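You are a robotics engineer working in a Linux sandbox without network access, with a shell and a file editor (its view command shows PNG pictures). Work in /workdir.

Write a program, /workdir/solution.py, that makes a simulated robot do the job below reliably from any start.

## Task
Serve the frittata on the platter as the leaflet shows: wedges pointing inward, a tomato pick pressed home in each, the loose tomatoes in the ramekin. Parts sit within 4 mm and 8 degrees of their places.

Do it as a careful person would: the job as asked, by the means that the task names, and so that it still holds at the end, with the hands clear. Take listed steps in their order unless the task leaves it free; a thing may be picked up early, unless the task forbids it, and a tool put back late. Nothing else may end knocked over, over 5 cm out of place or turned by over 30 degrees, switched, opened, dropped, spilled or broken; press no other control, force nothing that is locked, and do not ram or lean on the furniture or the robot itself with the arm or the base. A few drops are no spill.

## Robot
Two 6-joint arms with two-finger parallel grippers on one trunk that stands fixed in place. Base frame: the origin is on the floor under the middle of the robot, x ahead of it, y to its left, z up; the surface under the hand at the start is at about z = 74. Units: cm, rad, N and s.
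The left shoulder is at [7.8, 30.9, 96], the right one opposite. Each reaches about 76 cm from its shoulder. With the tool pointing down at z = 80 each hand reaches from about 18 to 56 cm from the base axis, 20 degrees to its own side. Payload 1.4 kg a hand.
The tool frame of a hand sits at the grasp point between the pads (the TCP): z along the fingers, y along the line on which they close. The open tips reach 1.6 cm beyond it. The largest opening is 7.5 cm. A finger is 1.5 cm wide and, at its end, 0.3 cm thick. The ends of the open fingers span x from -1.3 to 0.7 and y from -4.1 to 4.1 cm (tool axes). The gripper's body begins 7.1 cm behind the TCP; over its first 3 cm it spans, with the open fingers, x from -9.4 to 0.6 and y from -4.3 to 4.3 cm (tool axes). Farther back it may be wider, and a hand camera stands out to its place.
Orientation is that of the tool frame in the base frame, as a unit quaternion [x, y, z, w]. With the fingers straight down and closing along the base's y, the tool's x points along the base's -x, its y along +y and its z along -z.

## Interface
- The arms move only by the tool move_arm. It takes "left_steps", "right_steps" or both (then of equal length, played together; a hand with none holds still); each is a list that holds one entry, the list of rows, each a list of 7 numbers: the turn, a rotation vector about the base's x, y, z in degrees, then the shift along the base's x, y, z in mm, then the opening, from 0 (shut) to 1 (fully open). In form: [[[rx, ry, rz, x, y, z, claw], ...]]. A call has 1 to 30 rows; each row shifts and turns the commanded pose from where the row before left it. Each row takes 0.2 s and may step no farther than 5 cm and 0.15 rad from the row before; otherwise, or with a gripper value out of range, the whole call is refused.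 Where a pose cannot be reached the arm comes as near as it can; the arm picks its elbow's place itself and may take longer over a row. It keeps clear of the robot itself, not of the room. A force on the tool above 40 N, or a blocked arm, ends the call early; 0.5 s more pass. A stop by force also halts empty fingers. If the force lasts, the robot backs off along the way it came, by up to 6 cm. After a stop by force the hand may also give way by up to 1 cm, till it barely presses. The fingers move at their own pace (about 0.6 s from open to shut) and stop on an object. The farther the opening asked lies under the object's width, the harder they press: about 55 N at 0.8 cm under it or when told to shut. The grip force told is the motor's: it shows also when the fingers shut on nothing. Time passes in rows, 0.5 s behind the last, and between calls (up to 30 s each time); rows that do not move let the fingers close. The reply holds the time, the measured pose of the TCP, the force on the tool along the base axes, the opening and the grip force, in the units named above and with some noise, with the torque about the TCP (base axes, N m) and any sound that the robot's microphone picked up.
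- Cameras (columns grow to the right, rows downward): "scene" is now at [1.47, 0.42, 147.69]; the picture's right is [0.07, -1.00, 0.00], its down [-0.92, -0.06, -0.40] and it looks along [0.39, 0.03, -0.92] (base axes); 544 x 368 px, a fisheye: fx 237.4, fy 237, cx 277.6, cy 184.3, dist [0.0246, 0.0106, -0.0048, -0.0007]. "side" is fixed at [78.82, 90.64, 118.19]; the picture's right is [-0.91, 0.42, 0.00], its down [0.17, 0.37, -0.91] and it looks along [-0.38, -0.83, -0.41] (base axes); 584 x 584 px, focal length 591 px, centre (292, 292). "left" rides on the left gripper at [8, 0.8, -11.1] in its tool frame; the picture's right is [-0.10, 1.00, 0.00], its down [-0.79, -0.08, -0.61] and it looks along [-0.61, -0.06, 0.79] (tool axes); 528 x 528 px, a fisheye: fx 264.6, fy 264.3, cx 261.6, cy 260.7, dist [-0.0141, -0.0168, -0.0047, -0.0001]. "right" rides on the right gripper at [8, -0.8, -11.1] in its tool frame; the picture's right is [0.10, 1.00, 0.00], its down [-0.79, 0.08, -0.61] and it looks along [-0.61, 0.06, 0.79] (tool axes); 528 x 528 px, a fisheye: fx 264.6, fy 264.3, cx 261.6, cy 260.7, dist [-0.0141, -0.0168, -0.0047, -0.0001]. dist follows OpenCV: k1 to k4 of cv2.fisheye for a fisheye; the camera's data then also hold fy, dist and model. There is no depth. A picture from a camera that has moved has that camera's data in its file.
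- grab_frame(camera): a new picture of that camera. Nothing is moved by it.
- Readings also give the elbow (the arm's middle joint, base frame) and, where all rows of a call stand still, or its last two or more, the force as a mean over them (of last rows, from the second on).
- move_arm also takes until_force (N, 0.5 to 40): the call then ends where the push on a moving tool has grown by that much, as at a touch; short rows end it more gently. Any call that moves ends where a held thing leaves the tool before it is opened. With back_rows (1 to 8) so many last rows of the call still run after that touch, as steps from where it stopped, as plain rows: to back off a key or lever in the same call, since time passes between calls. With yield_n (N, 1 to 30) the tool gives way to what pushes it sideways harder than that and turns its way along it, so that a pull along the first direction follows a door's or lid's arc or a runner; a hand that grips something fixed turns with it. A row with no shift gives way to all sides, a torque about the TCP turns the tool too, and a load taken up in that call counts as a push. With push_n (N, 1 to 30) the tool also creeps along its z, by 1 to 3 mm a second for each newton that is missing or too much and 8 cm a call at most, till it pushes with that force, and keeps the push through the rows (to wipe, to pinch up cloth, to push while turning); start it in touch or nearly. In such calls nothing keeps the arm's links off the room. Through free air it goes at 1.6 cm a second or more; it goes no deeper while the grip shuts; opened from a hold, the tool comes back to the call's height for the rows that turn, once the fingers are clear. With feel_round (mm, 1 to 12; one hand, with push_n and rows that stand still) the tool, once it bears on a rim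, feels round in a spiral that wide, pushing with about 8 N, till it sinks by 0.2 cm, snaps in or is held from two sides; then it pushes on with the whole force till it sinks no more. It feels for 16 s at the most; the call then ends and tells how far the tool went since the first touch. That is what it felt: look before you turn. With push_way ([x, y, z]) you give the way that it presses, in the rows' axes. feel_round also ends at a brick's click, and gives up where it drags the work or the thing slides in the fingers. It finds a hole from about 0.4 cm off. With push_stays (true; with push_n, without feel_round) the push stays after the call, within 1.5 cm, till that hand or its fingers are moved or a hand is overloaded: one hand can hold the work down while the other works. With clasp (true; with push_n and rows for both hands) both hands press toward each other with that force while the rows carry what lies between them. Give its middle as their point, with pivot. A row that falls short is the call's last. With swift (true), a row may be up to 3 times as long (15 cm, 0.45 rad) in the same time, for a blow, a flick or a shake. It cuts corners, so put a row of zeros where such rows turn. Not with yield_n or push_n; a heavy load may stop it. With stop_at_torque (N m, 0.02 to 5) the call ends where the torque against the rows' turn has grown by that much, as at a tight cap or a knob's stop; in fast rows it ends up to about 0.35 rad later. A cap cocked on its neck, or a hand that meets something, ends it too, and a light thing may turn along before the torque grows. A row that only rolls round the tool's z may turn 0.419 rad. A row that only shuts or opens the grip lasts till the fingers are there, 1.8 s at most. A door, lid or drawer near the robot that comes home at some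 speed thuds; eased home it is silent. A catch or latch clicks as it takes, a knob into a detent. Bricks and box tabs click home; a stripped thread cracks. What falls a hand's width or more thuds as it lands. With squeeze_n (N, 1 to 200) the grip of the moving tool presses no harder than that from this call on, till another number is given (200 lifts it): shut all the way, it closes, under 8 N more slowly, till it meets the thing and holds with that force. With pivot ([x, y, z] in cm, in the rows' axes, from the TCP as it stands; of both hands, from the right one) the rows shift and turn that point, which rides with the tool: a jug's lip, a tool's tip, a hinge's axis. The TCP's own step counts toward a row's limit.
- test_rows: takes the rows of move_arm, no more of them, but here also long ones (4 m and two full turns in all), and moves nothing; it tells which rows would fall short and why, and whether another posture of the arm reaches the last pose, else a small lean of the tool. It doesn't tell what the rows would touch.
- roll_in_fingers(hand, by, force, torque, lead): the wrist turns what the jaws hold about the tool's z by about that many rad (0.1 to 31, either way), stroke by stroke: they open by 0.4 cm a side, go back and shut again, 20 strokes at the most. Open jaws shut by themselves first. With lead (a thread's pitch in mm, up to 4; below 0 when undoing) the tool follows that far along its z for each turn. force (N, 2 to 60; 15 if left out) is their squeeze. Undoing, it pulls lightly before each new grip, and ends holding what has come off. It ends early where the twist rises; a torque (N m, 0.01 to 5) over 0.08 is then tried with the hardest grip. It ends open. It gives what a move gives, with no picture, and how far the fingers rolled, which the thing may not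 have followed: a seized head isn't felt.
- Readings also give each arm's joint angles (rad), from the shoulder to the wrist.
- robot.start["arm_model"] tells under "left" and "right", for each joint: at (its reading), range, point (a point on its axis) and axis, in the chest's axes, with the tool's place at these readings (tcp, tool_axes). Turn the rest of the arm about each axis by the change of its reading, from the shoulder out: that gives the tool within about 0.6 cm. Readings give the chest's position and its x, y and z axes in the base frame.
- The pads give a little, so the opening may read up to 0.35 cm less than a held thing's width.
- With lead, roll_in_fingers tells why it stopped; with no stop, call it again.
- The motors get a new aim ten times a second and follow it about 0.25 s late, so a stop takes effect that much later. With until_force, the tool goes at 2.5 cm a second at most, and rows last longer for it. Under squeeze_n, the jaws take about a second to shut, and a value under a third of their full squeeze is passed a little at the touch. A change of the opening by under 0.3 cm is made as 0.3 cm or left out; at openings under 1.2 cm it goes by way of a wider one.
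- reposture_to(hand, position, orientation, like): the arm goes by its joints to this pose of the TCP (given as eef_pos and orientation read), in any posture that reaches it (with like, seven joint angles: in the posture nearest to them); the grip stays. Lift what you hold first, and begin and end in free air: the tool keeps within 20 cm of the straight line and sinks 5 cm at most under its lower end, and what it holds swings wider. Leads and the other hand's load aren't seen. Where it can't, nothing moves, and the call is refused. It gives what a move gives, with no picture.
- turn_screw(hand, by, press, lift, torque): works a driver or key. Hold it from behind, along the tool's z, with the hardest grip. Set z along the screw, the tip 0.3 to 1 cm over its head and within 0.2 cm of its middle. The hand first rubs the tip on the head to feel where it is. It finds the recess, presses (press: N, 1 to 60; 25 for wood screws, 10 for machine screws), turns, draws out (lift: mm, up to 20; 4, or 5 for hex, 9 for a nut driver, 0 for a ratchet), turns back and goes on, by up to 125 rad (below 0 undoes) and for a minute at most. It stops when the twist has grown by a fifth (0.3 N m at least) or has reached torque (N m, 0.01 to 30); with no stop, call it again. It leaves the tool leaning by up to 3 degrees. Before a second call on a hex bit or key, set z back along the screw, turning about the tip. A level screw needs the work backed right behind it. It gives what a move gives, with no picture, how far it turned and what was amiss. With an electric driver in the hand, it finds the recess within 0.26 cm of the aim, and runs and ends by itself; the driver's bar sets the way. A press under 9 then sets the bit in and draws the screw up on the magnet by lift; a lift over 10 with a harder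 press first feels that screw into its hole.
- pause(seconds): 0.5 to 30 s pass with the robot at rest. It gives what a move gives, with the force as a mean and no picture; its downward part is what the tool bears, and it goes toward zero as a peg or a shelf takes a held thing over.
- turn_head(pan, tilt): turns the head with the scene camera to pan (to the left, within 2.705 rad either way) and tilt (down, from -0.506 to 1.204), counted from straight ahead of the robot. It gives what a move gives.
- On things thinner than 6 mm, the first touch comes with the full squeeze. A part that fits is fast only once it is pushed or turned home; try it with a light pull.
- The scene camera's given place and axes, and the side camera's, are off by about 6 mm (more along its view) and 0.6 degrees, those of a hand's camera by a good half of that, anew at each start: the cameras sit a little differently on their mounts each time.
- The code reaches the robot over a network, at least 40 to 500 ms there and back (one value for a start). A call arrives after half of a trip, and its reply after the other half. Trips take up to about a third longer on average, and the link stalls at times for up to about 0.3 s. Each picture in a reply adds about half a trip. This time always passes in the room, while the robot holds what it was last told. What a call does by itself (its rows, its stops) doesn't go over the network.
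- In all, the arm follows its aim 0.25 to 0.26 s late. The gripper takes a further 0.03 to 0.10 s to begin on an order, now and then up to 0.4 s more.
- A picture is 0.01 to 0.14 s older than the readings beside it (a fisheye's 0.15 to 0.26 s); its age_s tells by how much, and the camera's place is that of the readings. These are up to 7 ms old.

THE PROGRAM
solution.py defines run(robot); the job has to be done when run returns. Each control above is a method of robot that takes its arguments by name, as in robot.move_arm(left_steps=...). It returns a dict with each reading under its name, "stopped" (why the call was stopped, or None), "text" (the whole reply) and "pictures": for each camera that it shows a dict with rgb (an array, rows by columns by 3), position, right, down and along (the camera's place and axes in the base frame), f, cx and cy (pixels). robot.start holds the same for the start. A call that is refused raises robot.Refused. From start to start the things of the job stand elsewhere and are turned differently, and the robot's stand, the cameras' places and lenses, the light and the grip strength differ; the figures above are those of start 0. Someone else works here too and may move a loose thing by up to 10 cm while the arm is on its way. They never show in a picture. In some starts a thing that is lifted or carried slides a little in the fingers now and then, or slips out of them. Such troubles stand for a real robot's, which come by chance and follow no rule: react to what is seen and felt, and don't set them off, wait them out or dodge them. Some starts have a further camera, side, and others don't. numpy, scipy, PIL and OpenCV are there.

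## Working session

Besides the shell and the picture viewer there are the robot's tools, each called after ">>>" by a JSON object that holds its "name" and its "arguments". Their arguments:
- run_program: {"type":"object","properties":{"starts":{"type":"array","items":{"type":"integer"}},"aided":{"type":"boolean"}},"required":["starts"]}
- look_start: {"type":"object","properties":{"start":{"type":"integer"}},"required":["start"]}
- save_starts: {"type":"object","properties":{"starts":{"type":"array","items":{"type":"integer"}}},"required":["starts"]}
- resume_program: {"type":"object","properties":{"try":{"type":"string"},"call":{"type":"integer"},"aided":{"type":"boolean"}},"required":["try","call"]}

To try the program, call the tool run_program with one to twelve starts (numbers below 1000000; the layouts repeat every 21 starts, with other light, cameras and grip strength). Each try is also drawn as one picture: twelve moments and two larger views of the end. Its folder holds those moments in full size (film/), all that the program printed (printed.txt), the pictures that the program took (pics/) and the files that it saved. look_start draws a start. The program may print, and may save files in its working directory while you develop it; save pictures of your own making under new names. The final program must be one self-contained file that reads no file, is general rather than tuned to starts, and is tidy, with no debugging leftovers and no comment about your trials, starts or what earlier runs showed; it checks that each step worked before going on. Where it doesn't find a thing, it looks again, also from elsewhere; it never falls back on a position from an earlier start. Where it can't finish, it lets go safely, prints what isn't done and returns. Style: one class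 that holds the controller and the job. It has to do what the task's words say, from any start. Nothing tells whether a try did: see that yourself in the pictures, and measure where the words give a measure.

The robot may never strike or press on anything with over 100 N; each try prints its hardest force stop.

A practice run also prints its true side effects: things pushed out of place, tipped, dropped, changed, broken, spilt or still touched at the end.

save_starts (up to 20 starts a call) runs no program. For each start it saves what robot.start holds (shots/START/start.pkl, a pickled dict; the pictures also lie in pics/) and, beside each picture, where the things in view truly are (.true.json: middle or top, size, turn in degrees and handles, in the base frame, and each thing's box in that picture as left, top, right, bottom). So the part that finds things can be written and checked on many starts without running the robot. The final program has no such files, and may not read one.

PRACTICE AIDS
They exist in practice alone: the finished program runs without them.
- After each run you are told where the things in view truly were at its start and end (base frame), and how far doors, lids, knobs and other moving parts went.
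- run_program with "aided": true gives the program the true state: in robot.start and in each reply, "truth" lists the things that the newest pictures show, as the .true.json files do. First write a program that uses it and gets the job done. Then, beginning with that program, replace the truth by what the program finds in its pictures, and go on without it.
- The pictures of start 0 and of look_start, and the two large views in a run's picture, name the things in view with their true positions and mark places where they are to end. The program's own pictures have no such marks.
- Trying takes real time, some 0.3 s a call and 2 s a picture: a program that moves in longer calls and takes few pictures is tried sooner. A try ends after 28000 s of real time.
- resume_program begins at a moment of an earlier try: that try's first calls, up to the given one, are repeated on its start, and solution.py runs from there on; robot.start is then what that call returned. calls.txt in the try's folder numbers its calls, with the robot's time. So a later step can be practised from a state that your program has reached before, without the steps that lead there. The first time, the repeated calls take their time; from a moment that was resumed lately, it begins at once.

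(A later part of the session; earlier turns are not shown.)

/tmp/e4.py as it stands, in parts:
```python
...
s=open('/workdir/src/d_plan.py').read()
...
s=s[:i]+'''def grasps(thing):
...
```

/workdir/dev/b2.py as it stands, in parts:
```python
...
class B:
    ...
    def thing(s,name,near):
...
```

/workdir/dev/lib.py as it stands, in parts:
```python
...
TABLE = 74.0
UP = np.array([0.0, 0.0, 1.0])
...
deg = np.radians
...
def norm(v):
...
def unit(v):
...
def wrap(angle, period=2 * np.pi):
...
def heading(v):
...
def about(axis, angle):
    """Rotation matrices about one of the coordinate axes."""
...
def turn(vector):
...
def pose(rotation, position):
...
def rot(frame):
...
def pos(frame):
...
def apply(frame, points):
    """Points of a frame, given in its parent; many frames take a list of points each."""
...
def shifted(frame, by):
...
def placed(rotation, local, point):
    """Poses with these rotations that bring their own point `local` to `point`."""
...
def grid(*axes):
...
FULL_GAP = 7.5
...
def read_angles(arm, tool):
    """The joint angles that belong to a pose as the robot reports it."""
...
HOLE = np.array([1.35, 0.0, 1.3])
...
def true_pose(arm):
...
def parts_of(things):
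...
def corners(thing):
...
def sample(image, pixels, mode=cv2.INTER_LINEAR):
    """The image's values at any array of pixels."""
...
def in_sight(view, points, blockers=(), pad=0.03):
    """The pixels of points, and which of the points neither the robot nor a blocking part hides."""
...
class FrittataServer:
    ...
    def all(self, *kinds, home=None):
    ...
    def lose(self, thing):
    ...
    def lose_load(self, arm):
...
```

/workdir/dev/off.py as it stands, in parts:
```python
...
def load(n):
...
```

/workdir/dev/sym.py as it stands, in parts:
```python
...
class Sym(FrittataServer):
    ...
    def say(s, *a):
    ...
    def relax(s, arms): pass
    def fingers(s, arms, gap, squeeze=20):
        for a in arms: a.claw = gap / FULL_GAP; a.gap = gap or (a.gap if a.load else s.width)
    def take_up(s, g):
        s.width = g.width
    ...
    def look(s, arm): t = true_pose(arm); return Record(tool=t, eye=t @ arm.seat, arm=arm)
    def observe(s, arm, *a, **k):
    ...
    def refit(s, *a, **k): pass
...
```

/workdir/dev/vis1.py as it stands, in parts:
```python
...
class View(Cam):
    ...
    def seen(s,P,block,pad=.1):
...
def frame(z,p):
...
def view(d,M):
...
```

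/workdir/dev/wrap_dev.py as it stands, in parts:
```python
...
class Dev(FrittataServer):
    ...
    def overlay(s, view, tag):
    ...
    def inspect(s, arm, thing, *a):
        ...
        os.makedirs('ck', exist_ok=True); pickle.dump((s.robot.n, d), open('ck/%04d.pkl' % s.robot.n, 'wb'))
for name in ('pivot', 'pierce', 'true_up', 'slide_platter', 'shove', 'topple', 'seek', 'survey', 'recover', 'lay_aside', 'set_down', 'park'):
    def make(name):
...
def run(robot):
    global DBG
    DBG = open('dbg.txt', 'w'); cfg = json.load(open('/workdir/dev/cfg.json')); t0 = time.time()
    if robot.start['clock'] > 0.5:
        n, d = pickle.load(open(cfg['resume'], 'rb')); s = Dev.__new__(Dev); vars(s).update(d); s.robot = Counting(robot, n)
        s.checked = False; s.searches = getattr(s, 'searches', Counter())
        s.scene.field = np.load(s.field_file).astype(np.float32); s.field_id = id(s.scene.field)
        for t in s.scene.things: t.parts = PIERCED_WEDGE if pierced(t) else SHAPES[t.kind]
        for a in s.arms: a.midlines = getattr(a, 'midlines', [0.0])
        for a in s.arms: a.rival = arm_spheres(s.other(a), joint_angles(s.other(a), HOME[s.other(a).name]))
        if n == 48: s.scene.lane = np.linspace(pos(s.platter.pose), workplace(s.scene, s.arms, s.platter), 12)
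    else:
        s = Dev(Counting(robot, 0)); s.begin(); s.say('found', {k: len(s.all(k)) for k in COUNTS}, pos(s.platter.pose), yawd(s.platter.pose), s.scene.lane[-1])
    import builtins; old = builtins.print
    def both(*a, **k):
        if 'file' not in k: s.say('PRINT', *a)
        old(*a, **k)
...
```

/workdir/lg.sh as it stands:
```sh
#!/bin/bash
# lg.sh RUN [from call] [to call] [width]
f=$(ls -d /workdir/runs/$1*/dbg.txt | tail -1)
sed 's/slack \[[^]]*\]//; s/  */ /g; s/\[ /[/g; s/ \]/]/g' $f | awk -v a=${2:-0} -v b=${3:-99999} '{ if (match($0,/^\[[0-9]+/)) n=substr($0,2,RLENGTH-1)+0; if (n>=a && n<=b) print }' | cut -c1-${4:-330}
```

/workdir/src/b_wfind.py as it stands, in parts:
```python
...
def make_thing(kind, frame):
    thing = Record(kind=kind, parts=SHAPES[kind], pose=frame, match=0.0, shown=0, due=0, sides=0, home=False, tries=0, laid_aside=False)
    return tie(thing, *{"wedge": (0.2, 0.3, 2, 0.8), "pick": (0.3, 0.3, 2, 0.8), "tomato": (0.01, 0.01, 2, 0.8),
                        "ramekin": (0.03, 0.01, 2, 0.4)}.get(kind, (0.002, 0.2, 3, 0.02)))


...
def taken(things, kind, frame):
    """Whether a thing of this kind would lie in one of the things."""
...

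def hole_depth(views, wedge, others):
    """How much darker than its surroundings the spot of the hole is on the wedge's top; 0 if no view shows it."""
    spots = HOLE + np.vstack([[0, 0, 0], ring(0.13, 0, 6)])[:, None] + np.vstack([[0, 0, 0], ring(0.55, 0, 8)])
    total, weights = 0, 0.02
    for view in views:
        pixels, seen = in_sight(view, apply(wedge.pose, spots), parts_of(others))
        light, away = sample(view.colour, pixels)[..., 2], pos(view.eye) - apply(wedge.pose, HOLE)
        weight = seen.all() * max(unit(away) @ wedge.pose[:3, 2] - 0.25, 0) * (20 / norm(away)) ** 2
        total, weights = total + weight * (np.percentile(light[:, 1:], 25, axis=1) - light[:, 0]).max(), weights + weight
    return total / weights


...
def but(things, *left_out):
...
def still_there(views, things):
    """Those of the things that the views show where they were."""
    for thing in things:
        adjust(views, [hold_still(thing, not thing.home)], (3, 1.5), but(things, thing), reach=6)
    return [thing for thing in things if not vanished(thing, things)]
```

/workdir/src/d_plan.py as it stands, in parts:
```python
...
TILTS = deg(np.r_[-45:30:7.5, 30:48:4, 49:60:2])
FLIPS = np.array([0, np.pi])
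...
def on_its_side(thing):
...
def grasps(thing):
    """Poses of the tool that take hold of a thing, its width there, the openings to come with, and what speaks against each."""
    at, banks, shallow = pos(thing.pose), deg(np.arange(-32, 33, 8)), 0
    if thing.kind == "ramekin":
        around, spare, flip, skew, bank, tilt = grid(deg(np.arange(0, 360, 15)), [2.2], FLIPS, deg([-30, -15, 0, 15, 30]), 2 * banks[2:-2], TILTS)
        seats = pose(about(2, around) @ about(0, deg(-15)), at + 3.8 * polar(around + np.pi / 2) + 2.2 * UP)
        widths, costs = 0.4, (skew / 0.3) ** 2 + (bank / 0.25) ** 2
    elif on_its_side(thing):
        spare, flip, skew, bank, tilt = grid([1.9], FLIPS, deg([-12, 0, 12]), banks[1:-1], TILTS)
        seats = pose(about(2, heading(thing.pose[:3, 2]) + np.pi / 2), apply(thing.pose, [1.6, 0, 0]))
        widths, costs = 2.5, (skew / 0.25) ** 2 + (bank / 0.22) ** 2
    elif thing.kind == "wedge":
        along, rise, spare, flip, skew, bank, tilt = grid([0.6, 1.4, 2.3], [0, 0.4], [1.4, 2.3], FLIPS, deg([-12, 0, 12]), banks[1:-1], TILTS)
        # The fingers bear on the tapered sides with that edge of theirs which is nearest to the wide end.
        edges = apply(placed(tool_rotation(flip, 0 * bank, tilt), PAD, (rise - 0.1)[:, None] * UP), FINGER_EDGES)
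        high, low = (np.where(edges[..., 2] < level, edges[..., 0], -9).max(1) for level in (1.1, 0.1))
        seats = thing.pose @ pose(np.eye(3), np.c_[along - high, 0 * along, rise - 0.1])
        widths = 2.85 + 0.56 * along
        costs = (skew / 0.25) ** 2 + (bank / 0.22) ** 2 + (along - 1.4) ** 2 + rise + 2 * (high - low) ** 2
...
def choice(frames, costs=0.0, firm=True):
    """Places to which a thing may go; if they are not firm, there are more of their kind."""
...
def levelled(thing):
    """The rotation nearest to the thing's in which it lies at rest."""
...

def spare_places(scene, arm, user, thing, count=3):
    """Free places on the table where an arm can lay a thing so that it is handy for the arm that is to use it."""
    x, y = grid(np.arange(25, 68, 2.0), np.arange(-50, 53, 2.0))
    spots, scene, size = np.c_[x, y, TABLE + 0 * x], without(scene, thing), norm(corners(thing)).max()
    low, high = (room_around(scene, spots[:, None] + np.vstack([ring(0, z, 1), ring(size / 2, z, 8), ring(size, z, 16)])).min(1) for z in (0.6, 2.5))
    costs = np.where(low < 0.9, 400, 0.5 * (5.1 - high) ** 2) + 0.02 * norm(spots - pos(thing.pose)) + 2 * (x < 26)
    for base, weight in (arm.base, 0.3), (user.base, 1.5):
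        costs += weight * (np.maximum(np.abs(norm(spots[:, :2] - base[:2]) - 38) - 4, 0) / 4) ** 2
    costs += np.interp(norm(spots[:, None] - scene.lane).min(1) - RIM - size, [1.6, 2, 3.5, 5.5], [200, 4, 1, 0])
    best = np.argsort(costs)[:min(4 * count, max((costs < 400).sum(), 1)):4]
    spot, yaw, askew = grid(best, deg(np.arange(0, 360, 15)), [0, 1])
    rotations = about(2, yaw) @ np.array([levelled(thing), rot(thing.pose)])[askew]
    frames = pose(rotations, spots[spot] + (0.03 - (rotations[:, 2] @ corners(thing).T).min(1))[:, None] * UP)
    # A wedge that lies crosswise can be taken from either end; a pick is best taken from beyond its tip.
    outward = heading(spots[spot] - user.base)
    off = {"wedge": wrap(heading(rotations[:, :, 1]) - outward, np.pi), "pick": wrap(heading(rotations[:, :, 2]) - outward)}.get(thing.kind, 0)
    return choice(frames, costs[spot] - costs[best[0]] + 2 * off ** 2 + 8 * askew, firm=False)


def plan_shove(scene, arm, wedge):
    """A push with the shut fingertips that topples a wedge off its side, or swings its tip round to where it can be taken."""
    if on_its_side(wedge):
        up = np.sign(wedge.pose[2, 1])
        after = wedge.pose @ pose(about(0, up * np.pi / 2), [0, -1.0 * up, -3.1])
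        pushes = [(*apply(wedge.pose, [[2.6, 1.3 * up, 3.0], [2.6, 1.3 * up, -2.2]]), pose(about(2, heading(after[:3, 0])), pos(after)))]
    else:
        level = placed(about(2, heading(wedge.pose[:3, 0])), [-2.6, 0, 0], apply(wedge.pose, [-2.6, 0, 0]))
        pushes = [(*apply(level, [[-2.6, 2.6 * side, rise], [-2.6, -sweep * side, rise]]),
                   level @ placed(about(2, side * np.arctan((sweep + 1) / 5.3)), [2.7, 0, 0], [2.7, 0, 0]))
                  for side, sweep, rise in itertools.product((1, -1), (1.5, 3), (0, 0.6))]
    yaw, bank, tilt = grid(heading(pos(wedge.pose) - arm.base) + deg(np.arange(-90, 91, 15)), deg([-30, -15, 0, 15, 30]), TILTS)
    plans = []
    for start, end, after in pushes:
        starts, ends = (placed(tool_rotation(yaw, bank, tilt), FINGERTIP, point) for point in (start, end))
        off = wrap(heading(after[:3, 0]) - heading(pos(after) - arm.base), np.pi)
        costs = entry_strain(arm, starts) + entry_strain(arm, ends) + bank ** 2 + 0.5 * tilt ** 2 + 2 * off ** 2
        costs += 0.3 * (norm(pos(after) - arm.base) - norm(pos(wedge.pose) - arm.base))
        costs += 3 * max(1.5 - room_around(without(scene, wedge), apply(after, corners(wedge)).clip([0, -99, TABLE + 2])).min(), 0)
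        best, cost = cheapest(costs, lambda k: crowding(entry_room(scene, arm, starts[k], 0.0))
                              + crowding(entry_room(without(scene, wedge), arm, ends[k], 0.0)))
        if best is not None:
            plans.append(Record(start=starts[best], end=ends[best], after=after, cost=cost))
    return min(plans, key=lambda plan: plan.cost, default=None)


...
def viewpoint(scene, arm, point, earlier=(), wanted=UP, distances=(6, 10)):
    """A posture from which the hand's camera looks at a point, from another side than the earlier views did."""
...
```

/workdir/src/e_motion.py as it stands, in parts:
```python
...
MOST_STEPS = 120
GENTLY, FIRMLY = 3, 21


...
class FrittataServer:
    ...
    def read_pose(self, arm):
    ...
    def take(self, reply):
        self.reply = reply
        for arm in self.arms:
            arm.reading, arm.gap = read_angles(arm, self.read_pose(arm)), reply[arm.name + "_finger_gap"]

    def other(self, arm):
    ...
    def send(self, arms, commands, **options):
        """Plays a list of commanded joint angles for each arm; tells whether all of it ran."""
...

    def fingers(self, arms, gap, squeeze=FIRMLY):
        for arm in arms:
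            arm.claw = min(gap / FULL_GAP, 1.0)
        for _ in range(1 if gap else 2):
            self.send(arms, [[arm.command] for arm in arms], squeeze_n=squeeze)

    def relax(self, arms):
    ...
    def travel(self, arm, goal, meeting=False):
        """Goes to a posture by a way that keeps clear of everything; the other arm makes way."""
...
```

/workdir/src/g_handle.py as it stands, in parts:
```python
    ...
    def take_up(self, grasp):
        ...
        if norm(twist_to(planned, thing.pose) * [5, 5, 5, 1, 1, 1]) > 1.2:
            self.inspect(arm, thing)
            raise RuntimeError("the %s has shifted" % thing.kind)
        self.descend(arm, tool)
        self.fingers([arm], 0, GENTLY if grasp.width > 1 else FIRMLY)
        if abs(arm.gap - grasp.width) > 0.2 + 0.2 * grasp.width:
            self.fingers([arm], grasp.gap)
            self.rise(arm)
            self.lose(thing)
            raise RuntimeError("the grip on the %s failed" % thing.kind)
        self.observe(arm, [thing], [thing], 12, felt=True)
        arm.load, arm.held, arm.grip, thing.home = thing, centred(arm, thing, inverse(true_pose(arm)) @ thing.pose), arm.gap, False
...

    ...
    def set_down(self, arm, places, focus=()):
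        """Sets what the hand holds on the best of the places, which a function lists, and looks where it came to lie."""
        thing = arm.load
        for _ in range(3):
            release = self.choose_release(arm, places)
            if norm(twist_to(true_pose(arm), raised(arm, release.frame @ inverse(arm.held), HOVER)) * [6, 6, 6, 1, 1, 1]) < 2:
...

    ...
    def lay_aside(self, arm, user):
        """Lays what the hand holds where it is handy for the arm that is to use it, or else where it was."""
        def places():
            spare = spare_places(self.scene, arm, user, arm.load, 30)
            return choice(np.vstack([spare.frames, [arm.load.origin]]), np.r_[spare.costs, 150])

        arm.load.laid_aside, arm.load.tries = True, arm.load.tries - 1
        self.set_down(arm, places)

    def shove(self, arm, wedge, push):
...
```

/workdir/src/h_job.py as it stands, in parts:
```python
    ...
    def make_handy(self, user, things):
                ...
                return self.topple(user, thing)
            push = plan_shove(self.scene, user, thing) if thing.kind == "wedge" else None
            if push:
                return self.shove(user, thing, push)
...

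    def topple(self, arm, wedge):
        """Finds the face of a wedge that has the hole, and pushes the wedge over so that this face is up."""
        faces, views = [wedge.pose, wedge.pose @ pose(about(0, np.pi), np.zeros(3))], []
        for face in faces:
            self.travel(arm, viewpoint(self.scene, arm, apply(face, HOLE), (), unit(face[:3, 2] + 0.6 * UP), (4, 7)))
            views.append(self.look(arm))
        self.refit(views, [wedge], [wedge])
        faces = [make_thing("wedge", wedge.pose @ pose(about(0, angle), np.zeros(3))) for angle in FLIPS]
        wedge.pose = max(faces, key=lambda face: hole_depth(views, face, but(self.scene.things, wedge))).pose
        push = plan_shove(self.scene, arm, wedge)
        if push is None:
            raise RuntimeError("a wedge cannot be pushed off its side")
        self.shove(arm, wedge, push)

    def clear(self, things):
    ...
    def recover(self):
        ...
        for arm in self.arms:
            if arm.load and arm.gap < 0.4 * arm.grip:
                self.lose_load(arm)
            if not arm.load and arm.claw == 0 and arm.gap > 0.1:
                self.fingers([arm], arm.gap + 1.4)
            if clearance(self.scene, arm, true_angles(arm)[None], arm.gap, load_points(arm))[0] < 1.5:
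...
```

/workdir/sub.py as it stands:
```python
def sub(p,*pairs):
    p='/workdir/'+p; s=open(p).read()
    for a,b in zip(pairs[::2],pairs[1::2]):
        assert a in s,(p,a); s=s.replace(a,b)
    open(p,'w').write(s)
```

```bash
cd /workdir; grep "^PIC\|^TOM\|Trace\|^STICK\|^WEDGE\|^AT" runs/037_start14/dbg.txt
```

```text
AT tomato [ 36.89 -18.4   75.19] 2.3
TOM 2.33/2.1(1.0) | 2.33/1.6(0.9) 2.33/1.9(0.7) | 3.14/0.1(1.0)
TOM 2.28/2.8(1.0) | 2.28/3.4(0.8) 2.28/3.3(0.8) | 3.18/0.1(1.0)
TOM 2.32/1.8(1.0) | 2.32/2.5(0.8) 2.32/2.0(0.8) | 3.22/0.1(1.0)
TOM 2.28/3.1(1.0) | 2.28/2.5(0.8) 2.28/2.8(0.8) | 3.28/0.1(0.8)
TOM 2.32/2.3(1.0)! | 2.32/2.0(0.8) | 3.32/0.0(1.0)
TOM 2.27/3.3(1.0) | 2.27/3.7(0.8) | 3.37/0.0(1.0)
TOM 2.31/2.1(1.0) | 2.31/2.4(0.8) | 3.41/0.1(1.0)
TOM 2.34/1.7(0.8) | 2.29/3.6(1.3) | 3.49/0.1(1.0)
TOM 2.33/2.8(1.0) | 2.33/1.9(0.8) | 3.53/0.0(0.8)
TOM 2.28/2.8(1.0) | 2.28/3.1(0.8) | 3.58/0.1(1.0)
TOM 2.32/2.5(1.0) | 2.32/2.1(0.8) | 3.62/0.0(0.8)
TOM 2.28/3.2(1.0) | 2.28/3.6(0.8) | 3.69/0.0(1.0)
TOM 2.32/2.3(1.0) | 2.32/2.1(0.8) | 3.72/0.2(1.0)
TOM 2.27/3.1(1.0) | 2.27/3.0(0.8) | 3.77/0.0(1.0)
TOM 2.31/2.3(1.0) | 2.31/2.3(0.8) | 3.81/0.0(1.0)
TOM 2.34/1.5(1.0) | 2.25/4.1(1.3) | 3.85/0.1(1.2)
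AT tomato [ 25.83 -38.69  75.21] 2.3
TOM 2.30/2.6(1.0) | 2.30/2.4(0.8) 2.30/2.6(0.8) | 3.10/0.0(0.8)
TOM 2.33/1.9(1.0) | 2.33/1.9(0.8) 2.33/2.1(0.8) | 3.14/0.1(1.0)
TOM 2.28/3.0(1.0) | 2.28/3.3(0.8) 2.28/3.6(0.8) | 3.18/0.0(1.0)
TOM 2.32/1.9(1.0) | 2.32/2.6(0.7) 2.32/2.4(0.8) | 3.22/0.1(1.1)
TOM 2.28/3.0(0.9) | 2.28/3.0(0.8) | 3.28/0.0(1.0)
TOM 2.32/1.9(1.0) | 2.32/2.2(0.8) | 3.32/0.1(1.0)
TOM 2.27/3.6(1.0) | 2.27/3.2(0.8) | 3.37/0.2(1.0)
TOM 2.31/2.2(1.0) | 2.31/2.0(0.8) | 3.41/0.0(1.0)
TOM 2.34/1.9(1.0) | 1.95/15.9(1.3) | 3.54/0.0(1.0)
TOM 2.24/0.0(0.8) 2.00/3.4(1.3) | 2.00/3.4(0.8) | 3.60/0.1(1.0)
TOM 2.30/0.1(1.0) 2.04/3.3(0.8) | 2.04/2.7(0.8) | 3.63/0.1(1.0)
TOM 2.23/0.1(1.0) 1.99/3.1(1.3) | 1.99/3.6(0.8) | 3.69/0.1(1.0)
TOM 2.29/0.1(1.2) 2.04/2.3(0.8) | 2.04/1.7(0.8) | 3.73/0.0(1.0)
TOM 2.23/0.0(1.0) 1.99/3.3(1.3) | 1.99/3.3(0.8) | 3.80/0.1(1.0)
TOM 2.29/0.0(1.0) 2.04/2.7(1.0)! | 2.04/2.1(0.8) | 3.83/0.0(1.0)
TOM 2.23/0.0(1.0) 1.99/3.8(0.8) | 1.99/3.4(0.8) | 3.89/0.1(1.0)
AT pick [ 63.98 -36.31  75.19] 2.3
PICK 2.33/2.8(1.0) | 2.33/3.2(0.8) 2.19/16.7(1.3) 2.25/6.5(1.3) 2.19/19.0(1.4) | 3.09/0.0(1.0)
PICK 2.33/2.8(0.9) | 2.33/2.9(0.8) 2.19/17.6(1.3) 2.25/6.9(1.3) 2.18/19.1(1.4) | 3.18/0.1(1.0)
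PICK 2.33/2.6(1.0) | 2.33/2.8(0.8) 2.19/17.1(1.3) 2.25/6.5(1.3) 2.18/18.6(1.3) | 3.18/0.0(0.8)
PICK 2.33/2.9(1.0) | 2.33/2.4(0.8) 2.19/16.8(1.3) 2.25/6.6(1.3) 2.18/18.7(0.8) | 3.28/0.1(1.0)
PICK 2.33/3.0(1.0) | 2.33/3.0(0.8) 2.19/17.4(1.3) 2.25/6.5(1.3) 2.19/19.4(1.3) | 3.29/0.0(1.0)
PICK 2.33/2.5(0.8) | 2.33/2.7(0.8) 2.19/17.0(1.3) 2.25/6.7(1.3) 2.19/18.6(0.8) | 3.39/0.0(1.0)
PICK 2.33/3.3(1.0) | 2.33/2.7(0.8) 2.19/17.2(0.8) 2.25/6.8(1.3) 2.19/18.6(0.8) | 3.39/0.0(1.4)
PICK 2.33/2.7(1.0) | 2.33/2.4(0.8) 2.19/17.1(1.3) 2.25/6.5(1.4) 2.19/19.2(1.3) | 3.49/0.1(1.0)
PICK 2.33/2.5(1.0) | 2.33/2.8(0.7) 2.19/17.0(1.3) 2.25/6.9(1.3) 2.18/19.0(1.4) | 3.48/0.0(1.2)
PICK 2.33/2.6(0.9) | 2.33/2.4(0.9) 2.19/17.1(1.3) 2.25/7.0(1.3) 2.18/18.8(1.3) | 3.58/0.0(1.0)
PICK 2.33/2.9(1.0) | 2.33/2.3(0.8) 2.19/16.9(1.3) 2.25/7.5(1.3) 2.18/19.3(0.8) | 3.58/0.1(1.2)
PICK 2.33/3.2(1.0) | 2.33/2.7(0.8) 2.19/17.8(1.3) 2.25/6.8(1.3) 2.18/18.6(0.8) | 3.69/0.2(1.0)
PICK 2.33/2.7(1.0) | 2.33/3.6(0.8) 2.19/17.3(1.3) 2.25/7.2(1.3) 2.18/19.2(1.3) | 3.69/0.1(1.0)
PICK 2.33/2.6(1.0) | 2.33/2.9(0.8) 2.19/16.7(0.8) 2.25/6.7(1.3) 2.18/19.1(0.8) | 3.78/0.0(1.0)
PICK 2.33/2.6(1.0) | 2.33/2.8(0.8) 2.19/17.2(1.3) 2.25/7.1(1.3) 2.18/19.1(1.3) | 3.78/0.1(1.0)
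PICK 2.33/2.6(1.0) | 2.33/2.8(0.8) 2.19/17.1(0.8) 2.25/6.5(1.3) 2.18/19.1(0.8) | 3.88/0.1(1.0)
AT pick [ 43.78 -29.34  75.82] 0.15
STICK 0 0.09/57.5(1.0) |  | 1.29/0.0(1.0)
STICK 0 0.12/57.8(1.0) |  | 1.32/0.1(1.0)
STICK 3 0.12/57.7(1.0) | 0.21/6.7(1.3) 0.21/6.3(0.8) | 1.31/0.0(1.0)
STICK 3 0.12/57.8(1.0) | 0.21/6.3(1.3) 0.21/5.9(0.8) | 1.31/0.1(1.0)
STICK 3 0.12/58.5(1.0) | 0.20/7.6(0.8) 0.20/7.8(0.8) | 1.30/0.1(1.0)
STICK 10 0.12/58.4(1.0) | 0.16/14.4(0.8) 0.16/14.9(0.8) | 1.27/0.0(0.9)
STICK 10 0.12/58.4(1.0) | 0.16/14.1(1.4) 0.16/14.6(0.8) | 1.27/0.2(1.0)
STICK 21 0.09/57.9(0.9) | 0.15/24.6(1.4) 0.15/24.5(0.7) | 1.35/0.0(1.0)
STICK 21 0.19/4.8(1.2)! | 0.12/58.1(1.0) 0.15/25.3(0.8) | 1.35/0.0(1.0)
PIC 310
AT pick [ 46.62 -45.57  75.83] 0.45
STICK 0 0.49/0.0(1.6) 0.23/4.3(1.6) |  | 1.33/0.1(1.0)
STICK 0 0.49/2.2(1.5)! |  | 1.30/0.1(0.8)
STICK 3 0.59/0.0(1.0) 0.39/0.0(1.2) 0.00/44.1(1.3) | 0.00/44.4(0.8) 0.00/45.1(0.8) | 1.30/0.1(1.0)
STICK 3 0.60/0.0(1.0) 0.40/0.2(1.3) 0.00/44.1(1.3) | 0.00/44.7(0.8) 0.00/44.3(0.8) | 1.30/0.0(1.0)
STICK 3 0.60/0.0(1.0) 0.28/0.2(1.3) | 0.00/44.1(0.8) 0.00/44.4(0.8) | 1.30/0.0(1.0)
STICK 10 0.60/0.0(0.9) 0.40/0.1(1.4) 0.00/44.8(0.8) | 0.00/44.2(0.8) 0.00/44.9(0.8) | 1.30/0.2(1.0)
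STICK 10 0.60/0.1(1.0) 0.40/0.1(1.2) 0.00/44.6(0.8) | 0.00/44.6(0.8) 0.00/44.5(0.8) | 1.30/0.0(1.0)
STICK 21 0.60/0.0(1.0) 0.40/0.0(1.0) 0.00/44.4(0.8) | 0.00/44.1(0.8) 0.00/44.8(0.8) | 1.30/0.1(1.0)
STICK 21 0.60/0.1(0.8) 0.40/0.0(1.3) 0.00/44.2(1.3) | 0.00/44.5(0.8) 0.00/44.7(0.8) | 1.30/0.0(1.0)
PIC 363
AT wedge [50.34 37.13 76.52] 3.6340000000000003
WEDGE 3.53/1.5(1.0) | 3.45/5.4(1.3) | 4.46/0.1(0.8)
WEDGE 3.50/2.9(1.2)! | 3.38/7.8(1.6) | 4.48/0.1(1.0)
WEDGE 3.52/1.9(1.0) | 3.44/5.7(1.5) | 4.44/0.0(1.0)
WEDGE 3.55/0.8(1.0) 3.35/11.9(1.0) | 3.37/6.3(1.3) | 4.56/0.1(1.0)
WEDGE 3.46/0.0(1.0) 3.26/5.3(1.3) | 3.26/5.5(0.8) | 4.56/0.0(1.0)
WEDGE 3.46/0.0(1.0) 3.25/5.7(1.3) | 3.25/5.0(0.8) | 4.55/0.1(0.9)
WEDGE 3.55/0.1(1.1) 3.31/3.5(1.3) | 3.31/3.2(0.8) | 4.61/0.1(1.0)
WEDGE 3.51/0.1(1.0) 3.28/4.2(1.3) | 3.28/4.5(0.8) | 4.67/0.1(1.0)
WEDGE 3.48/0.0(1.0) 3.27/5.3(1.3) | 3.27/4.5(0.8) | 4.67/0.0(1.1)
WEDGE 3.46/0.1(1.3) 3.27/5.6(1.2) | 3.27/6.2(0.9) | 4.67/0.1(0.9)
WEDGE 3.46/0.1(1.0) 3.27/6.1(1.3) | 3.27/5.7(0.8) | 4.77/0.0(1.0)
WEDGE 3.46/0.0(1.0) 3.23/8.4(1.4) | 3.23/8.9(0.7) | 4.73/0.0(1.0)
WEDGE 3.53/0.0(1.4) 3.31/5.1(1.3) | 3.31/5.2(0.8) | 4.81/0.0(1.0)
WEDGE 3.51/0.1(1.0) 3.30/5.5(1.3) | 3.30/5.0(0.8) | 4.80/0.1(1.0)
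WEDGE 0.1 3.30/5.8(1.1) 3.30/6.0(0.7) 3.30/6.0(0.8)
WEDGE 0.2 3.26/8.9(1.0) 3.26/9.1(0.8) 3.26/9.0(0.8)
WEDGE 0.3 3.20/16.2(1.0) 3.20/16.8(0.8) 3.20/16.9(0.8)
WEDGE 0.4 3.18/22.0(1.0) 3.18/21.8(0.8) 3.18/22.1(0.8)
WEDGE 0.5 3.15/32.7(1.0) 3.15/32.9(0.8) 3.15/32.9(0.8)
WEDGE 0.6 3.14/37.6(1.0) 3.09/35.7(0.8) 3.09/35.3(0.8)
WEDGE 0.7 3.07/37.4(1.0) 3.07/37.3(0.8) 3.07/37.3(0.8)
WEDGE 0.8 2.95/35.2(1.6) 2.95/34.7(0.8) 2.94/35.1(0.8)
WEDGE 0.9 2.96/35.0(1.6) 2.96/34.9(0.8) 2.96/34.6(0.8)
```

```bash
cd /workdir; cp -r src src_bak6; grep -n "fingers(" src/*.py; python - <<'E'
from sub import sub
sub('src/e_motion.py',
'''GENTLY, FIRMLY = 3, 21
''','''GENTLY, FIRMLY, NO_LIMIT = 3, 21, 200
# An order to close farther than this counts as one to shut, with the full squeeze.
LEAST_GAP = 0.17
''',
'''            arm.reading, arm.gap = read_angles(arm, self.read_pose(arm)), reply[arm.name + "_finger_gap"]
''','''            arm.reading = read_angles(arm, self.read_pose(arm))
            arm.gap, arm.squeeze = reply[arm.name + "_finger_gap"], reply[arm.name + "_gripper_force"]
''',
'''    def fingers(self, arms, gap, squeeze=FIRMLY):
        for arm in arms:
            arm.claw = min(gap / FULL_GAP, 1.0)
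        for _ in range(1 if gap else 2):
            self.send(arms, [[arm.command] for arm in arms], squeeze_n=squeeze)
''','''    def fingers(self, arm, gap, squeeze=NO_LIMIT):
        arm.claw = min(gap / FULL_GAP, 1.0)
        for _ in range(1 if gap else 2):
            self.send([arm], [[arm.command]], squeeze_n=squeeze)

    def close_on(self, arm, width, force):
        """Closes the fingers by position until they press with this force; tells whether they did so near this width.

        A mere limit on the squeeze can be passed at the touch, by enough to dent food.
        """
        margin, step = 0.2 + 0.2 * width, arm.gap - width + 0.03
        for _ in range(4):
            # The fingers go by whole millimetres, and by three more if that leaves them short of the order.
            self.fingers(arm, max(arm.gap - round(step, 1) + 0.02, LEAST_GAP))
            if arm.squeeze > force or arm.gap < width - margin:
                break
            step = 0.3
        return arm.squeeze > force and abs(arm.gap - width) < margin
''')
sub('src/g_handle.py',
'''        self.fingers([arm], 0, GENTLY if grasp.width > 1 else FIRMLY)
        if abs(arm.gap - grasp.width) > 0.2 + 0.2 * grasp.width:
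            self.fingers([arm], grasp.gap)
            self.rise(arm)
            self.lose(thing)
            raise RuntimeError("the grip on the %s failed" % thing.kind)
''','''        if not self.close_on(arm, grasp.width, GENTLY + 0.3 if thing.kind == "wedge" else 1.1):
            self.fingers(arm, grasp.gap)
            self.rise(arm)
            self.lose(thing)
            raise RuntimeError("the grip on the %s failed" % thing.kind)
        if thing.kind in ("wedge", "ramekin"):
            # Under a limit on the squeeze, the fingers follow a taper that slides in them.
            self.fingers(arm, 0, GENTLY if thing.kind == "wedge" else FIRMLY)
''',
'''        thing = arm.load
        for _ in range(3):
''','''        thing, tips_over = arm.load, on_its_side(arm.load)
        for _ in range(3):
''',
'''            self.inspect(arm, thing)
        else:
            self.observe(arm, [*focus, thing], [thing], 12)
''','''            self.inspect(arm, thing)
        elif tips_over:
            self.lose(thing)
        else:
            self.observe(arm, [*focus, thing], [thing], 12)
''',
'''        def places():
            spare = spare_places(self.scene, arm, user, arm.load, 30)
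            return choice(np.vstack([spare.frames, [arm.load.origin]]), np.r_[spare.costs, 150])

        arm.load.laid_aside, arm.load.tries = True, arm.load.tries - 1
        self.set_down(arm, places)
''','''        arm.load.pose, arm.load.tries = true_pose(arm) @ arm.held, arm.load.tries - 1
        spare = spare_places(self.scene, arm, user, arm.load, 30)
        self.set_down(arm, lambda: choice(np.vstack([spare.frames, [arm.load.origin]]), np.r_[spare.costs, 150]))
''')
import re
for f in ('src/g_handle.py','src/h_job.py'):
    t=open(f).read().replace('self.fingers([arm],','self.fingers(arm,'); open(f,'w').write(t)
sub('src/h_job.py',
'''        for thing in things:
            if on_its_side(thing) and thing.laid_aside:
                return self.topple(user, thing)
        options = []
''','''        for wedge in filter(on_its_side, things):
            self.find_hole(user, wedge)
        options = []
''',
'''            if on_its_side(thing):
                return self.topple(user, thing)
            push = plan_shove(self.scene, user, thing) if thing.kind == "wedge" else None
''','''            push = plan_shove(self.scene, user, thing) if thing.kind == "wedge" else None
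''',
'''    def topple(self, arm, wedge):
        """Finds the face of a wedge that has the hole, and pushes the wedge over so that this face is up."""
        faces, views = [wedge.pose, wedge.pose @ pose(about(0, np.pi), np.zeros(3))], []
        for face in faces:
            self.travel(arm, viewpoint(self.scene, arm, apply(face, HOLE), (), unit(face[:3, 2] + 0.6 * UP), (4, 7)))
            views.append(self.look(arm))
        self.refit(views, [wedge], [wedge])
        faces = [make_thing("wedge", wedge.pose @ pose(about(0, angle), np.zeros(3))) for angle in FLIPS]
        wedge.pose = max(faces, key=lambda face: hole_depth(views, face, but(self.scene.things, wedge))).pose
        push = plan_shove(self.scene, arm, wedge)
        if push is None:
            raise RuntimeError("a wedge cannot be pushed off its side")
        self.shove(arm, wedge, push)
''','''    def find_hole(self, arm, wedge):
        """Looks at both faces of a wedge on its side, and turns its model so that the face with the hole is its top."""
        flips, views = pose(about(0, FLIPS), np.zeros(3)), []
        for face in wedge.pose @ flips:
            self.travel(arm, viewpoint(self.scene, arm, apply(face, HOLE), (), unit(face[:3, 2] + 0.6 * UP), (4, 7)))
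            views.append(self.look(arm))
        self.refit(views, [wedge], [wedge])
        depths = [hole_depth(views, face, but(self.scene.things, wedge)) for face in wedge.pose @ flips]
        wedge.pose, wedge.hole_seen = wedge.pose @ flips[np.argmax(depths)], np.ptp(depths) > 0.15
''',
'''            if arm.load and arm.gap < 0.4 * arm.grip:
                self.lose_load(arm)
            if not arm.load and arm.claw == 0 and arm.gap > 0.1:
''','''            if arm.load and (arm.gap < 0.4 * arm.grip or arm.squeeze < 0.5):
                self.lose_load(arm)
            if not arm.load and arm.squeeze > 0.5 and arm.gap > 0.1:
''')
sub('src/b_wfind.py','tries=0, laid_aside=False)','tries=0, hole_seen=False)',
'''def hole_depth(views, wedge, others):
    """How much darker than its surroundings the spot of the hole is on the wedge's top; 0 if no view shows it."""''',
'''def hole_depth(views, frame, others):
    """How much darker than its surroundings the spot of the hole is on a wedge in this pose; 0 if no view shows it."""''',
'''        pixels, seen = in_sight(view, apply(wedge.pose, spots), parts_of(others))
        light, away = sample(view.colour, pixels)[..., 2], pos(view.eye) - apply(wedge.pose, HOLE)
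        weight = seen.all() * max(unit(away) @ wedge.pose[:3, 2] - 0.25, 0) * (20 / norm(away)) ** 2
''','''        pixels, seen = in_sight(view, apply(frame, spots), parts_of(others))
        light, away = sample(view.colour, pixels)[..., 2], pos(view.eye) - apply(frame, HOLE)
        weight = seen.all() * max(unit(away) @ frame[:3, 2] - 0.25, 0) * (20 / norm(away)) ** 2
''')
sub('src/d_plan.py',
'''        spare, flip, skew, bank, tilt = grid([1.9], FLIPS, deg([-12, 0, 12]), banks[1:-1], TILTS)
        seats = pose(about(2, heading(thing.pose[:3, 2]) + np.pi / 2), apply(thing.pose, [1.6, 0, 0]))
''','''        spare, flip, skew, bank, tilt = grid([1.9], FLIPS, deg([-12, 0, 12]), banks[1:-1], TILTS)
        seats = pose(about(2, heading(thing.pose[:3, 2]) + np.pi / 2), apply(thing.pose, [2.1, 0.7 * np.sign(thing.pose[2, 1]), 0]))
''',
'''def spare_places(scene''','''def ways_to_lie(thing):
    """The rotations in which a thing may be laid down, and what speaks against each.

    A wedge on its side is best leant so far that it falls flat, once the face with its hole is known.
    """
    level = levelled(thing)
    if on_its_side(thing) and thing.hole_seen:
        leant = turn(np.outer(deg([62, 54]), np.cross(level[:, 2], UP))) @ level
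        return np.array([*leant, level, rot(thing.pose)]), np.array([0, 1, 8, 14])
    return np.array([level, rot(thing.pose)]), np.array([0, 8])


def spare_places(scene''',
'''    spot, yaw, askew = grid(best, deg(np.arange(0, 360, 15)), [0, 1])
    rotations = about(2, yaw) @ np.array([levelled(thing), rot(thing.pose)])[askew]
''','''    ways, drawbacks = ways_to_lie(thing)
    spot, yaw, way = grid(best, deg(np.arange(0, 360, 15)), range(len(ways)))
    rotations = about(2, yaw) @ ways[way]
''',
'''    off = {"wedge": wrap(heading(rotations[:, :, 1]) - outward, np.pi), "pick": wrap(heading(rotations[:, :, 2]) - outward)}.get(thing.kind, 0)
    return choice(frames, costs[spot] - costs[best[0]] + 2 * off ** 2 + 8 * askew, firm=False)
''','''    off = {"wedge": wrap(heading(rotations[:, :, 0]) + np.pi / 2 - outward, np.pi),
           "pick": wrap(heading(rotations[:, :, 2]) - outward)}.get(thing.kind, 0)
    return choice(frames, costs[spot] - costs[best[0]] + 2 * off ** 2 + drawbacks[way], firm=False)
''',
'''    """A push with the shut fingertips that topples a wedge off its side, or swings its tip round to where it can be taken."""
    if on_its_side(wedge):
        up = np.sign(wedge.pose[2, 1])
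        after = wedge.pose @ pose(about(0, up * np.pi / 2), [0, -1.0 * up, -3.1])
        pushes = [(*apply(wedge.pose, [[2.6, 1.3 * up, 3.0], [2.6, 1.3 * up, -2.2]]), pose(about(2, heading(after[:3, 0])), pos(after)))]
    else:
        level = placed(about(2, heading(wedge.pose[:3, 0])), [-2.6, 0, 0], apply(wedge.pose, [-2.6, 0, 0]))
        pushes = [(*apply(level, [[-2.6, 2.6 * side, rise], [-2.6, -sweep * side, rise]]),
                   level @ placed(about(2, side * np.arctan((sweep + 1) / 5.3)), [2.7, 0, 0], [2.7, 0, 0]))
                  for side, sweep, rise in itertools.product((1, -1), (1.5, 3), (0, 0.6))]
    yaw,''','''    """A push with the shut fingertips that swings the tip of a wedge round to where it can be taken."""
    level = placed(about(2, heading(wedge.pose[:3, 0])), [-2.6, 0, 0], apply(wedge.pose, [-2.6, 0, 0]))
    yaw,''',
'''    for start, end, after in pushes:
''','''    for side, sweep, rise in itertools.product((1, -1), (1.5, 3), (0, 0.6)):
        start, end = apply(level, [[-2.6, 2.6 * side, rise], [-2.6, -sweep * side, rise]])
        after = level @ placed(about(2, side * np.arctan((sweep + 1) / 5.3)), [2.7, 0, 0], [2.7, 0, 0])
''')
sub('dev/wrap_dev.py','''    def fingers(s, arms, gap, squeeze=20):
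        super().fingers(arms, gap, squeeze); s.say('  fingers %.1f' % gap, [(a.gap, s.reply[a.name + '_gripper_force']) for a in arms])
''','''    def fingers(s, arm, gap, *a):
        super().fingers(arm, gap, *a); s.say('  fingers %.2f' % gap, *a, (arm.gap, arm.squeeze))
    def find_hole(s, arm, wedge):
        s.views = []
        try: super().find_hole(arm, wedge)
        finally:
            for i, v in enumerate(s.views): s.overlay(v, 'h%d' % i)
            s.say('  HOLE', [hole_depth(s.views, wedge.pose @ pose(about(0, a), np.zeros(3)), but(s.scene.things, wedge)) for a in FLIPS], wedge.hole_seen, wedge.pose[:3, 2], 'm%.2f' % wedge.match)
''', "'shove', 'topple',", "'shove',",
"        for a in s.arms: a.midlines =", "        for t in s.scene.things: t.hole_seen = False\n        for a in s.arms: a.midlines =")
E
./mk.sh dev; cat dev/sym.py
```

```text
src/e_motion.py:131:    def fingers(self, arms, gap, squeeze=FIRMLY):
src/g_handle.py:15:        self.fingers([arm], 0, GENTLY if grasp.width > 1 else FIRMLY)
src/g_handle.py:17:            self.fingers([arm], grasp.gap)
src/g_handle.py:64:        self.fingers([arm], gap)
src/g_handle.py:100:        self.fingers([arm], 0, 30)
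src/g_handle.py:114:            self.fingers([arm], RIM_GAP)
src/g_handle.py:137:            self.fingers([arm], 0, FIRMLY)
src/g_handle.py:142:            self.fingers([arm], 0, GENTLY)
src/g_handle.py:190:        self.fingers([arm], release.gap)
src/h_job.py:159:                self.fingers([arm], arm.gap + 1.4)
2342 solution.py
from g4 import *
import lib
class Sym(FrittataServer):
    """perfect execution, no vision"""
    def __init__(s, n, verbose=0):
        arms, s.scene = world(n); s.arms = arms; s.left, s.right = arms; s.platter = s.scene.things[0]; s.lost = []; s.v = verbose; s.log = []
        s.troubled, s.checked, s.failures, s.searches = False, False, Counter(), Counter(dict.fromkeys(ORDER, 9))
        s.robot = Record(Refused=KeyError); s.reply = dict(text='snap', stopped=None); s.rows = s.calls = 0; s.turns = 0
        for t in s.scene.things: t.tries = 0; t.laid_aside = False
        for a in arms:
            a.way = np.zeros(6); a.claw = 1; a.gap = 7.5; a.midlines = [0]; s.put(a, joint_angles(a, HOME[a.name])); a.command = a.reading
    def put(s, a, q):
        r = q
        for _ in range(4): r = r + q - true_angles(a, r, a.way)
        a.reading = a.command = r
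    def say(s, *a):
        s.log.append(' '.join(map(str, a)))
        if s.v: print(*a, flush=True)
    def follow(s, arms, paths, touching=False, **k):
        for a, p in zip(arms, paths):
            p = np.array(p); s.calls += 1; s.rows += len(p) + 4
            if joint_room(a, p).min() < -0.1 : s.say('LIMIT', a.name, joint_room(a, p).min().round(2), sys._getframe(2).f_code.co_name)
            s.put(a, p[-1])
            if a.claw * FULL_GAP > 0 and not a.load: a.gap = a.claw * FULL_GAP
    def send(s, arms, commands, **k):
        for a, c in zip(arms, commands): a.reading = a.command = np.array(c)[-1]
        return True
    def relax(s, arms): pass
    def fingers(s, arms, gap, squeeze=20):
        for a in arms: a.claw = gap / FULL_GAP; a.gap = gap or (a.gap if a.load else s.width)
    def take_up(s, g):
        s.width = g.width
        s.say('TAKE', g.arm.name[0], g.thing.kind, pos(g.thing.pose).round(), 'w %.1f cost %.1f' % (g.width, g.cost)); super().take_up(g)
    def slide_platter(s, goal): s.width = .5; s.say('SLIDE', goal); super().slide_platter(goal)
    def look(s, arm): t = true_pose(arm); return Record(tool=t, eye=t @ arm.seat, arm=arm)
    def observe(s, arm, *a, **k):
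        if arm.load: arm.load.pose = true_pose(arm) @ arm.held
    def refit(s, *a, **k): pass
    def pivot(s, arm): s.turns = 0; super().pivot(arm)
    def sight_pick(s, arm):
        if s.turns: arm.held = pose(about(1, deg(45) - tip_angle(arm.held)) @ rot(arm.held), pos(arm.held))
        s.turns += 1
    def press(s, arm, f): return True
    def seek(s, t): s.say('SEEK', t.kind, pos(t.pose).round()); s.scene.things.append(t); t.tries = 0; t.laid_aside = False; t.pose = pose(levelled(t), pos(t.pose))
    def lay_aside(s, arm, user): t = arm.load; super().lay_aside(arm, user); s.say('ASIDE', t.kind, pos(t.pose).round())
    def shove(s, arm, w, push): s.say('SHOVE', pos(w.pose).round(), '%.1f' % push.cost); super().shove(arm, w, push)
lib.hole_depth = lambda views, face, others: -abs(face.pose[0, 2])
if __name__ == '__main__':
    v = sys.argv[1] == 'v'
    for n in map(int, sys.argv[1 + v:]):
        t0 = time.time(); s = Sym(n, v); lib.print = lambda *a: s.say('PRINT', *a); k = 0
        while s.step() and k < 90: k += 1
        s.report()
        keep = [l for l in s.log if not l.startswith(('TAKE', 'ASIDE', 'SLIDE')) or (l.startswith('TAKE') and float(l.split()[-1]) > 6)]
        print(n, 'steps', k, 'asides', sum(l.startswith('ASIDE') for l in s.log), 'rows', s.rows, '%.0fs' % (time.time() - t0), dict(Counter(keep)), flush=True)
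        pickle.dump(s.scene.things, open(f'/tmp/sym{n}.pkl', 'wb'))
```

```bash
cd /workdir; python - <<'E'
from sub import sub
sub('dev/sym.py','t.tries = 0; t.laid_aside = False\n','t.tries = 0; t.hole_seen = False\n','t.tries = 0; t.laid_aside = False; t.pose = pose(levelled(t), pos(t.pose))','t.tries = 0; t.hole_seen = False; t.pose = pose(levelled(t), pos(t.pose)); t.pose = shifted(t.pose, (TABLE + 0.05 - apply(t.pose, corners(t))[:, 2].min()) * UP)',
'''    def fingers(s, arms, gap, squeeze=20):
        for a in arms: a.claw = gap / FULL_GAP; a.gap = gap or (a.gap if a.load else s.width)
''','''    def fingers(s, a, gap, squeeze=20):
        a.claw = gap / FULL_GAP; a.gap = gap or (a.gap if a.load else s.width); a.squeeze = 0 if gap else 5
    def close_on(s, a, width, force): a.gap = width; a.claw = width / FULL_GAP; a.squeeze = 4; return True
''','a.way = np.zeros(6); a.claw = 1;','a.way = np.zeros(6); a.squeeze = 0; a.claw = 1;',
"lambda views, face, others: -abs(face.pose[0, 2])","lambda views, face, others: np.sign(face[0, 2] + face[1, 2] * .3)",
"s.say('ASIDE', t.kind, pos(t.pose).round())","s.say('ASIDE', t.kind, pos(t.pose).round(), t.pose[2, 2].round(2), true_pose(arm)[:3, 2].round(2))")
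E
cd dev; (python sym.py v 14 | grep -v pick > /tmp/s14.txt &) ; python sym.py v 16 | grep -v "pick\|tomato"; sleep 8; grep -v tomato /tmp/s14.txt; cd ..; ./lg.sh 034_start10 601 640 260
```

```text
TAKE l wedge [34.  9. 75.] w 3.6 cost 2.4
ASIDE wedge [31. 52. 75.] 1.0 [-0.18  0.19 -0.97]
SLIDE [41.5  -3.24 74.  ]
TAKE r ramekin [ 68. -25.  74.] w 0.4 cost 0.0
TAKE l wedge [38. 26. 75.] w 3.6 cost 1.2
TAKE l wedge [31. 52. 75.] w 3.6 cost 2.1
TAKE l wedge [54. 40. 75.] w 2.5 cost 1.0
ASIDE wedge [31. 52. 75.] 0.0 [-0.18  0.83 -0.53]
SEEK wedge [31. 52. 75.]
TAKE l wedge [31. 52. 75.] w 2.5 cost 0.2
ASIDE wedge [31. 52. 76.] 0.88 [ 0.    0.89 -0.45]
SEEK wedge [31. 52. 76.]
TAKE l wedge [31. 52. 75.] w 3.6 cost 0.5
TAKE l wedge [63. 17. 77.] w 3.6 cost 3.0
TAKE l wedge [62. 43. 75.] w 3.6 cost 3.7
SHOVE [68. 26. 76.] 3.0
SEEK wedge [67. 25. 77.]
TAKE l wedge [67. 25. 75.] w 4.1 cost 5.5
ASIDE wedge [31. 52. 75.] 1.0 [ 0.56 -0.52 -0.65]
TAKE l wedge [31. 52. 75.] w 3.6 cost 0.1
PRINT the frittata is served
16 steps 25 asides 5 rows 4539 60s {'SEEK wedge [31. 52. 75.]': 1, 'SEEK wedge [31. 52. 76.]': 1, 'SHOVE [68. 26. 76.] 3.0': 1, 'SEEK wedge [67. 25. 77.]': 1, 'PRINT the frittata is served': 1}
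SLIDE [41.5  -2.93 74.  ]
TAKE r ramekin [ 66. -27.  74.] w 0.4 cost 0.0
TAKE l wedge [39. 19. 76.] w 3.6 cost 0.6
TAKE l wedge [53. 26. 77.] w 3.6 cost 0.5
TAKE l wedge [50. 37. 77.] w 3.6 cost 0.5
TAKE l wedge [61. 44. 75.] w 3.6 cost 3.9
TAKE l wedge [39. 38. 75.] w 2.5 cost 0.4
ASIDE wedge [31. 52. 76.] 0.88 [ 0.83 -0.34 -0.45]
SEEK wedge [31. 52. 76.]
TAKE l wedge [31. 52. 75.] w 3.6 cost 2.8
TAKE l wedge [69. 14. 76.] w 4.1 cost 11.1
ASIDE wedge [31. 52. 76.] 0.94 [-0.34  0.66 -0.67]
TAKE l wedge [31. 52. 76.] w 3.6 cost 0.5
PRINT the frittata is served
[601 1406s] fingers 0.0 [(2.2, 18.0)]
[603 1406s] SIGHT [0.03 0.14 1.07] b63->41 y0.06 at [44.27 -5.42 89.85] tilt 30 true [44.0, -5.2, 89.9] -134.0/28 hs [3.68 0.02 -0.5 -0.15 1.46 0.13]
[603 1406s] PARK
[605 1416s] PIERCE
[605 1416s] release [43.09 10.97 79.28] 93.3 gap 4.0 cost 0.4
[607 1420s] obs r | wedge [42.93 9.72 76.1] 88.2 d[-0.56 -1.49 -0.16 -0.04 0.07 -0.02] m0.74/85 true [42.6, 10.0, 76.1] 89.0/0 | HELD [-0. 0.17 1.06] at [43.18 10.83 84.95] d[-0.49 1.93 0.88 -0.03 0.02 -0.] m0.80/49 b43 true [42.9, 11.1, 84.9] -93.0/2
[608 1424s] line lack [0.11 -0.03 -0.08] [1.6, 1.1, -0.9]
[609 1424s] obs r | wedge [43.08 9.73 76.11] 90.4 d[-0. 0.01 2.13 0.15 0.02 0.] m0.72/78 true [42.6, 10.0, 76.1] 89.0/0 | HELD [-0. 0.17 1.07] at [43.01 11.14 82.09] d[-0.39 1.5 0.33 -0. 0.01 0.01] m0.80/49 b44 true [42.7, 11.4, 82.0] -93.0/4
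[611 1429s] settle r 2 [0.04 -0.03 -0.15]
[612 1432s] line lack [-0.11 -0.29 -1.13] [2.7, 2.3, 2.7]
[613 1434s] line lack [0.14 0.06 0.11] [-0.3, 0.0, -1.3]
[614 1437s] line lack [0.17 0.16 0.23] [-3.3, -1.1, -0.2]
[615 1437s] obs r | wedge [43.17 9.89 76.12] 87.4 d[0.03 -0.02 -2.92 0.09 0.16 0.01] m0.79/76 true [42.9, 10.3, 76.1] 88.0/0 | HELD [-0.01 0.17 1.08] at [43.05 10.77 81.78] d[0.5 -0.23 0.02 -0.01 -0. 0.01] m0.80/49 b44 true [42.8, 11.0, 81.7] -93.0/4
[617 1442s] settle r 2 [0.04 0.04 -0.17]
[618 1445s] line lack [0.14 -0.08 -0.02] [1.0, 1.1, -0.3]
[619 1448s] line lack [0.12 -0.13 -0.2] [-0.4, -0.4, -1.1]
[620 1450s] press [3.3, 2.2, 4.6] [42.89 10.93 79.2]
[621 1451s] press [1.3, 1.0, 7.0] [42.87 10.79 78.96]
[622 1453s] press [3.0, 2.2, 13.1] [42.75 10.69 78.77]
 TEXT 623 stopped in row 6 (right hand): the arm was blocked; the commanded pose is now the measured one
[623 1455s] press [-0.7, -1.0, 2.9] [42.82 10.94 79.16]
[624 1456s] PRINT trying again: the pick did not go home
[624 1456s] STEP 26 {'ramekin': 1, 'tomato': 4, 'wedge': 6, 'pick': 0} 1 real 1765
[624 1456s] RECOVER
[625 1459s] line lack [0.35 0.37 0.56] [0.6, 0.5, 0.0]
[625 1459s] LAY_ASIDE
[625 1459s] SET_DOWN
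[625 1459s] release [33. -22. 77.88] 79.4 gap 4.0 cost 8.8
[627 1465s] obs r | HELD [-0.02 0.16 1.09] at [32.87 -22.24 81.66] d[-0.19 -1.15 0.89 -0.01 -0.01 0.01] m0.78/51 b43 true [32.8, -22.2, 81.7] -107.0/3
[627 1465s] release [33. -22. 77.88] 78.8 gap 4.0 cost 8.1
[628 1468s] line lack [0.2 0.01 0.03] [-0.2, -0.1, -0.4]
[629 1470s] settle r 1 [0.11 0.04 0.05]
[630 1473s] line lack [0.14 0.07 -0.01] [1.5, 0.5, 0.5]
[631 1476s] settle r 1 [0.09 0.07 0.]
[632 1477s] fingers 4.0 [(3.99, 0.0)]
[634 1479s] obs r | pick [32.91 -22.07 77.77] 79.3 d[0. 0. 0. 0. 0. 0.] m0.00/62 true [34.1, -27.4, 75.2] 167.0/105
[634 1479s] PRINT trying again: the pick is not where it was
[634 1479s] STEP 27 {'ramekin': 1, 'tomato': 4, 'wedge': 6, 'pick': 0} 1 real 1795
[634 1479s] RECOVER
[634 1479s] SEEK
[640 1492s] TAKE left wedge [43.17 9.89 76.12] gap 5.0 cost 3.2 ybt [-93. 0. -0.] at [0.74 -0. -0.1]
```

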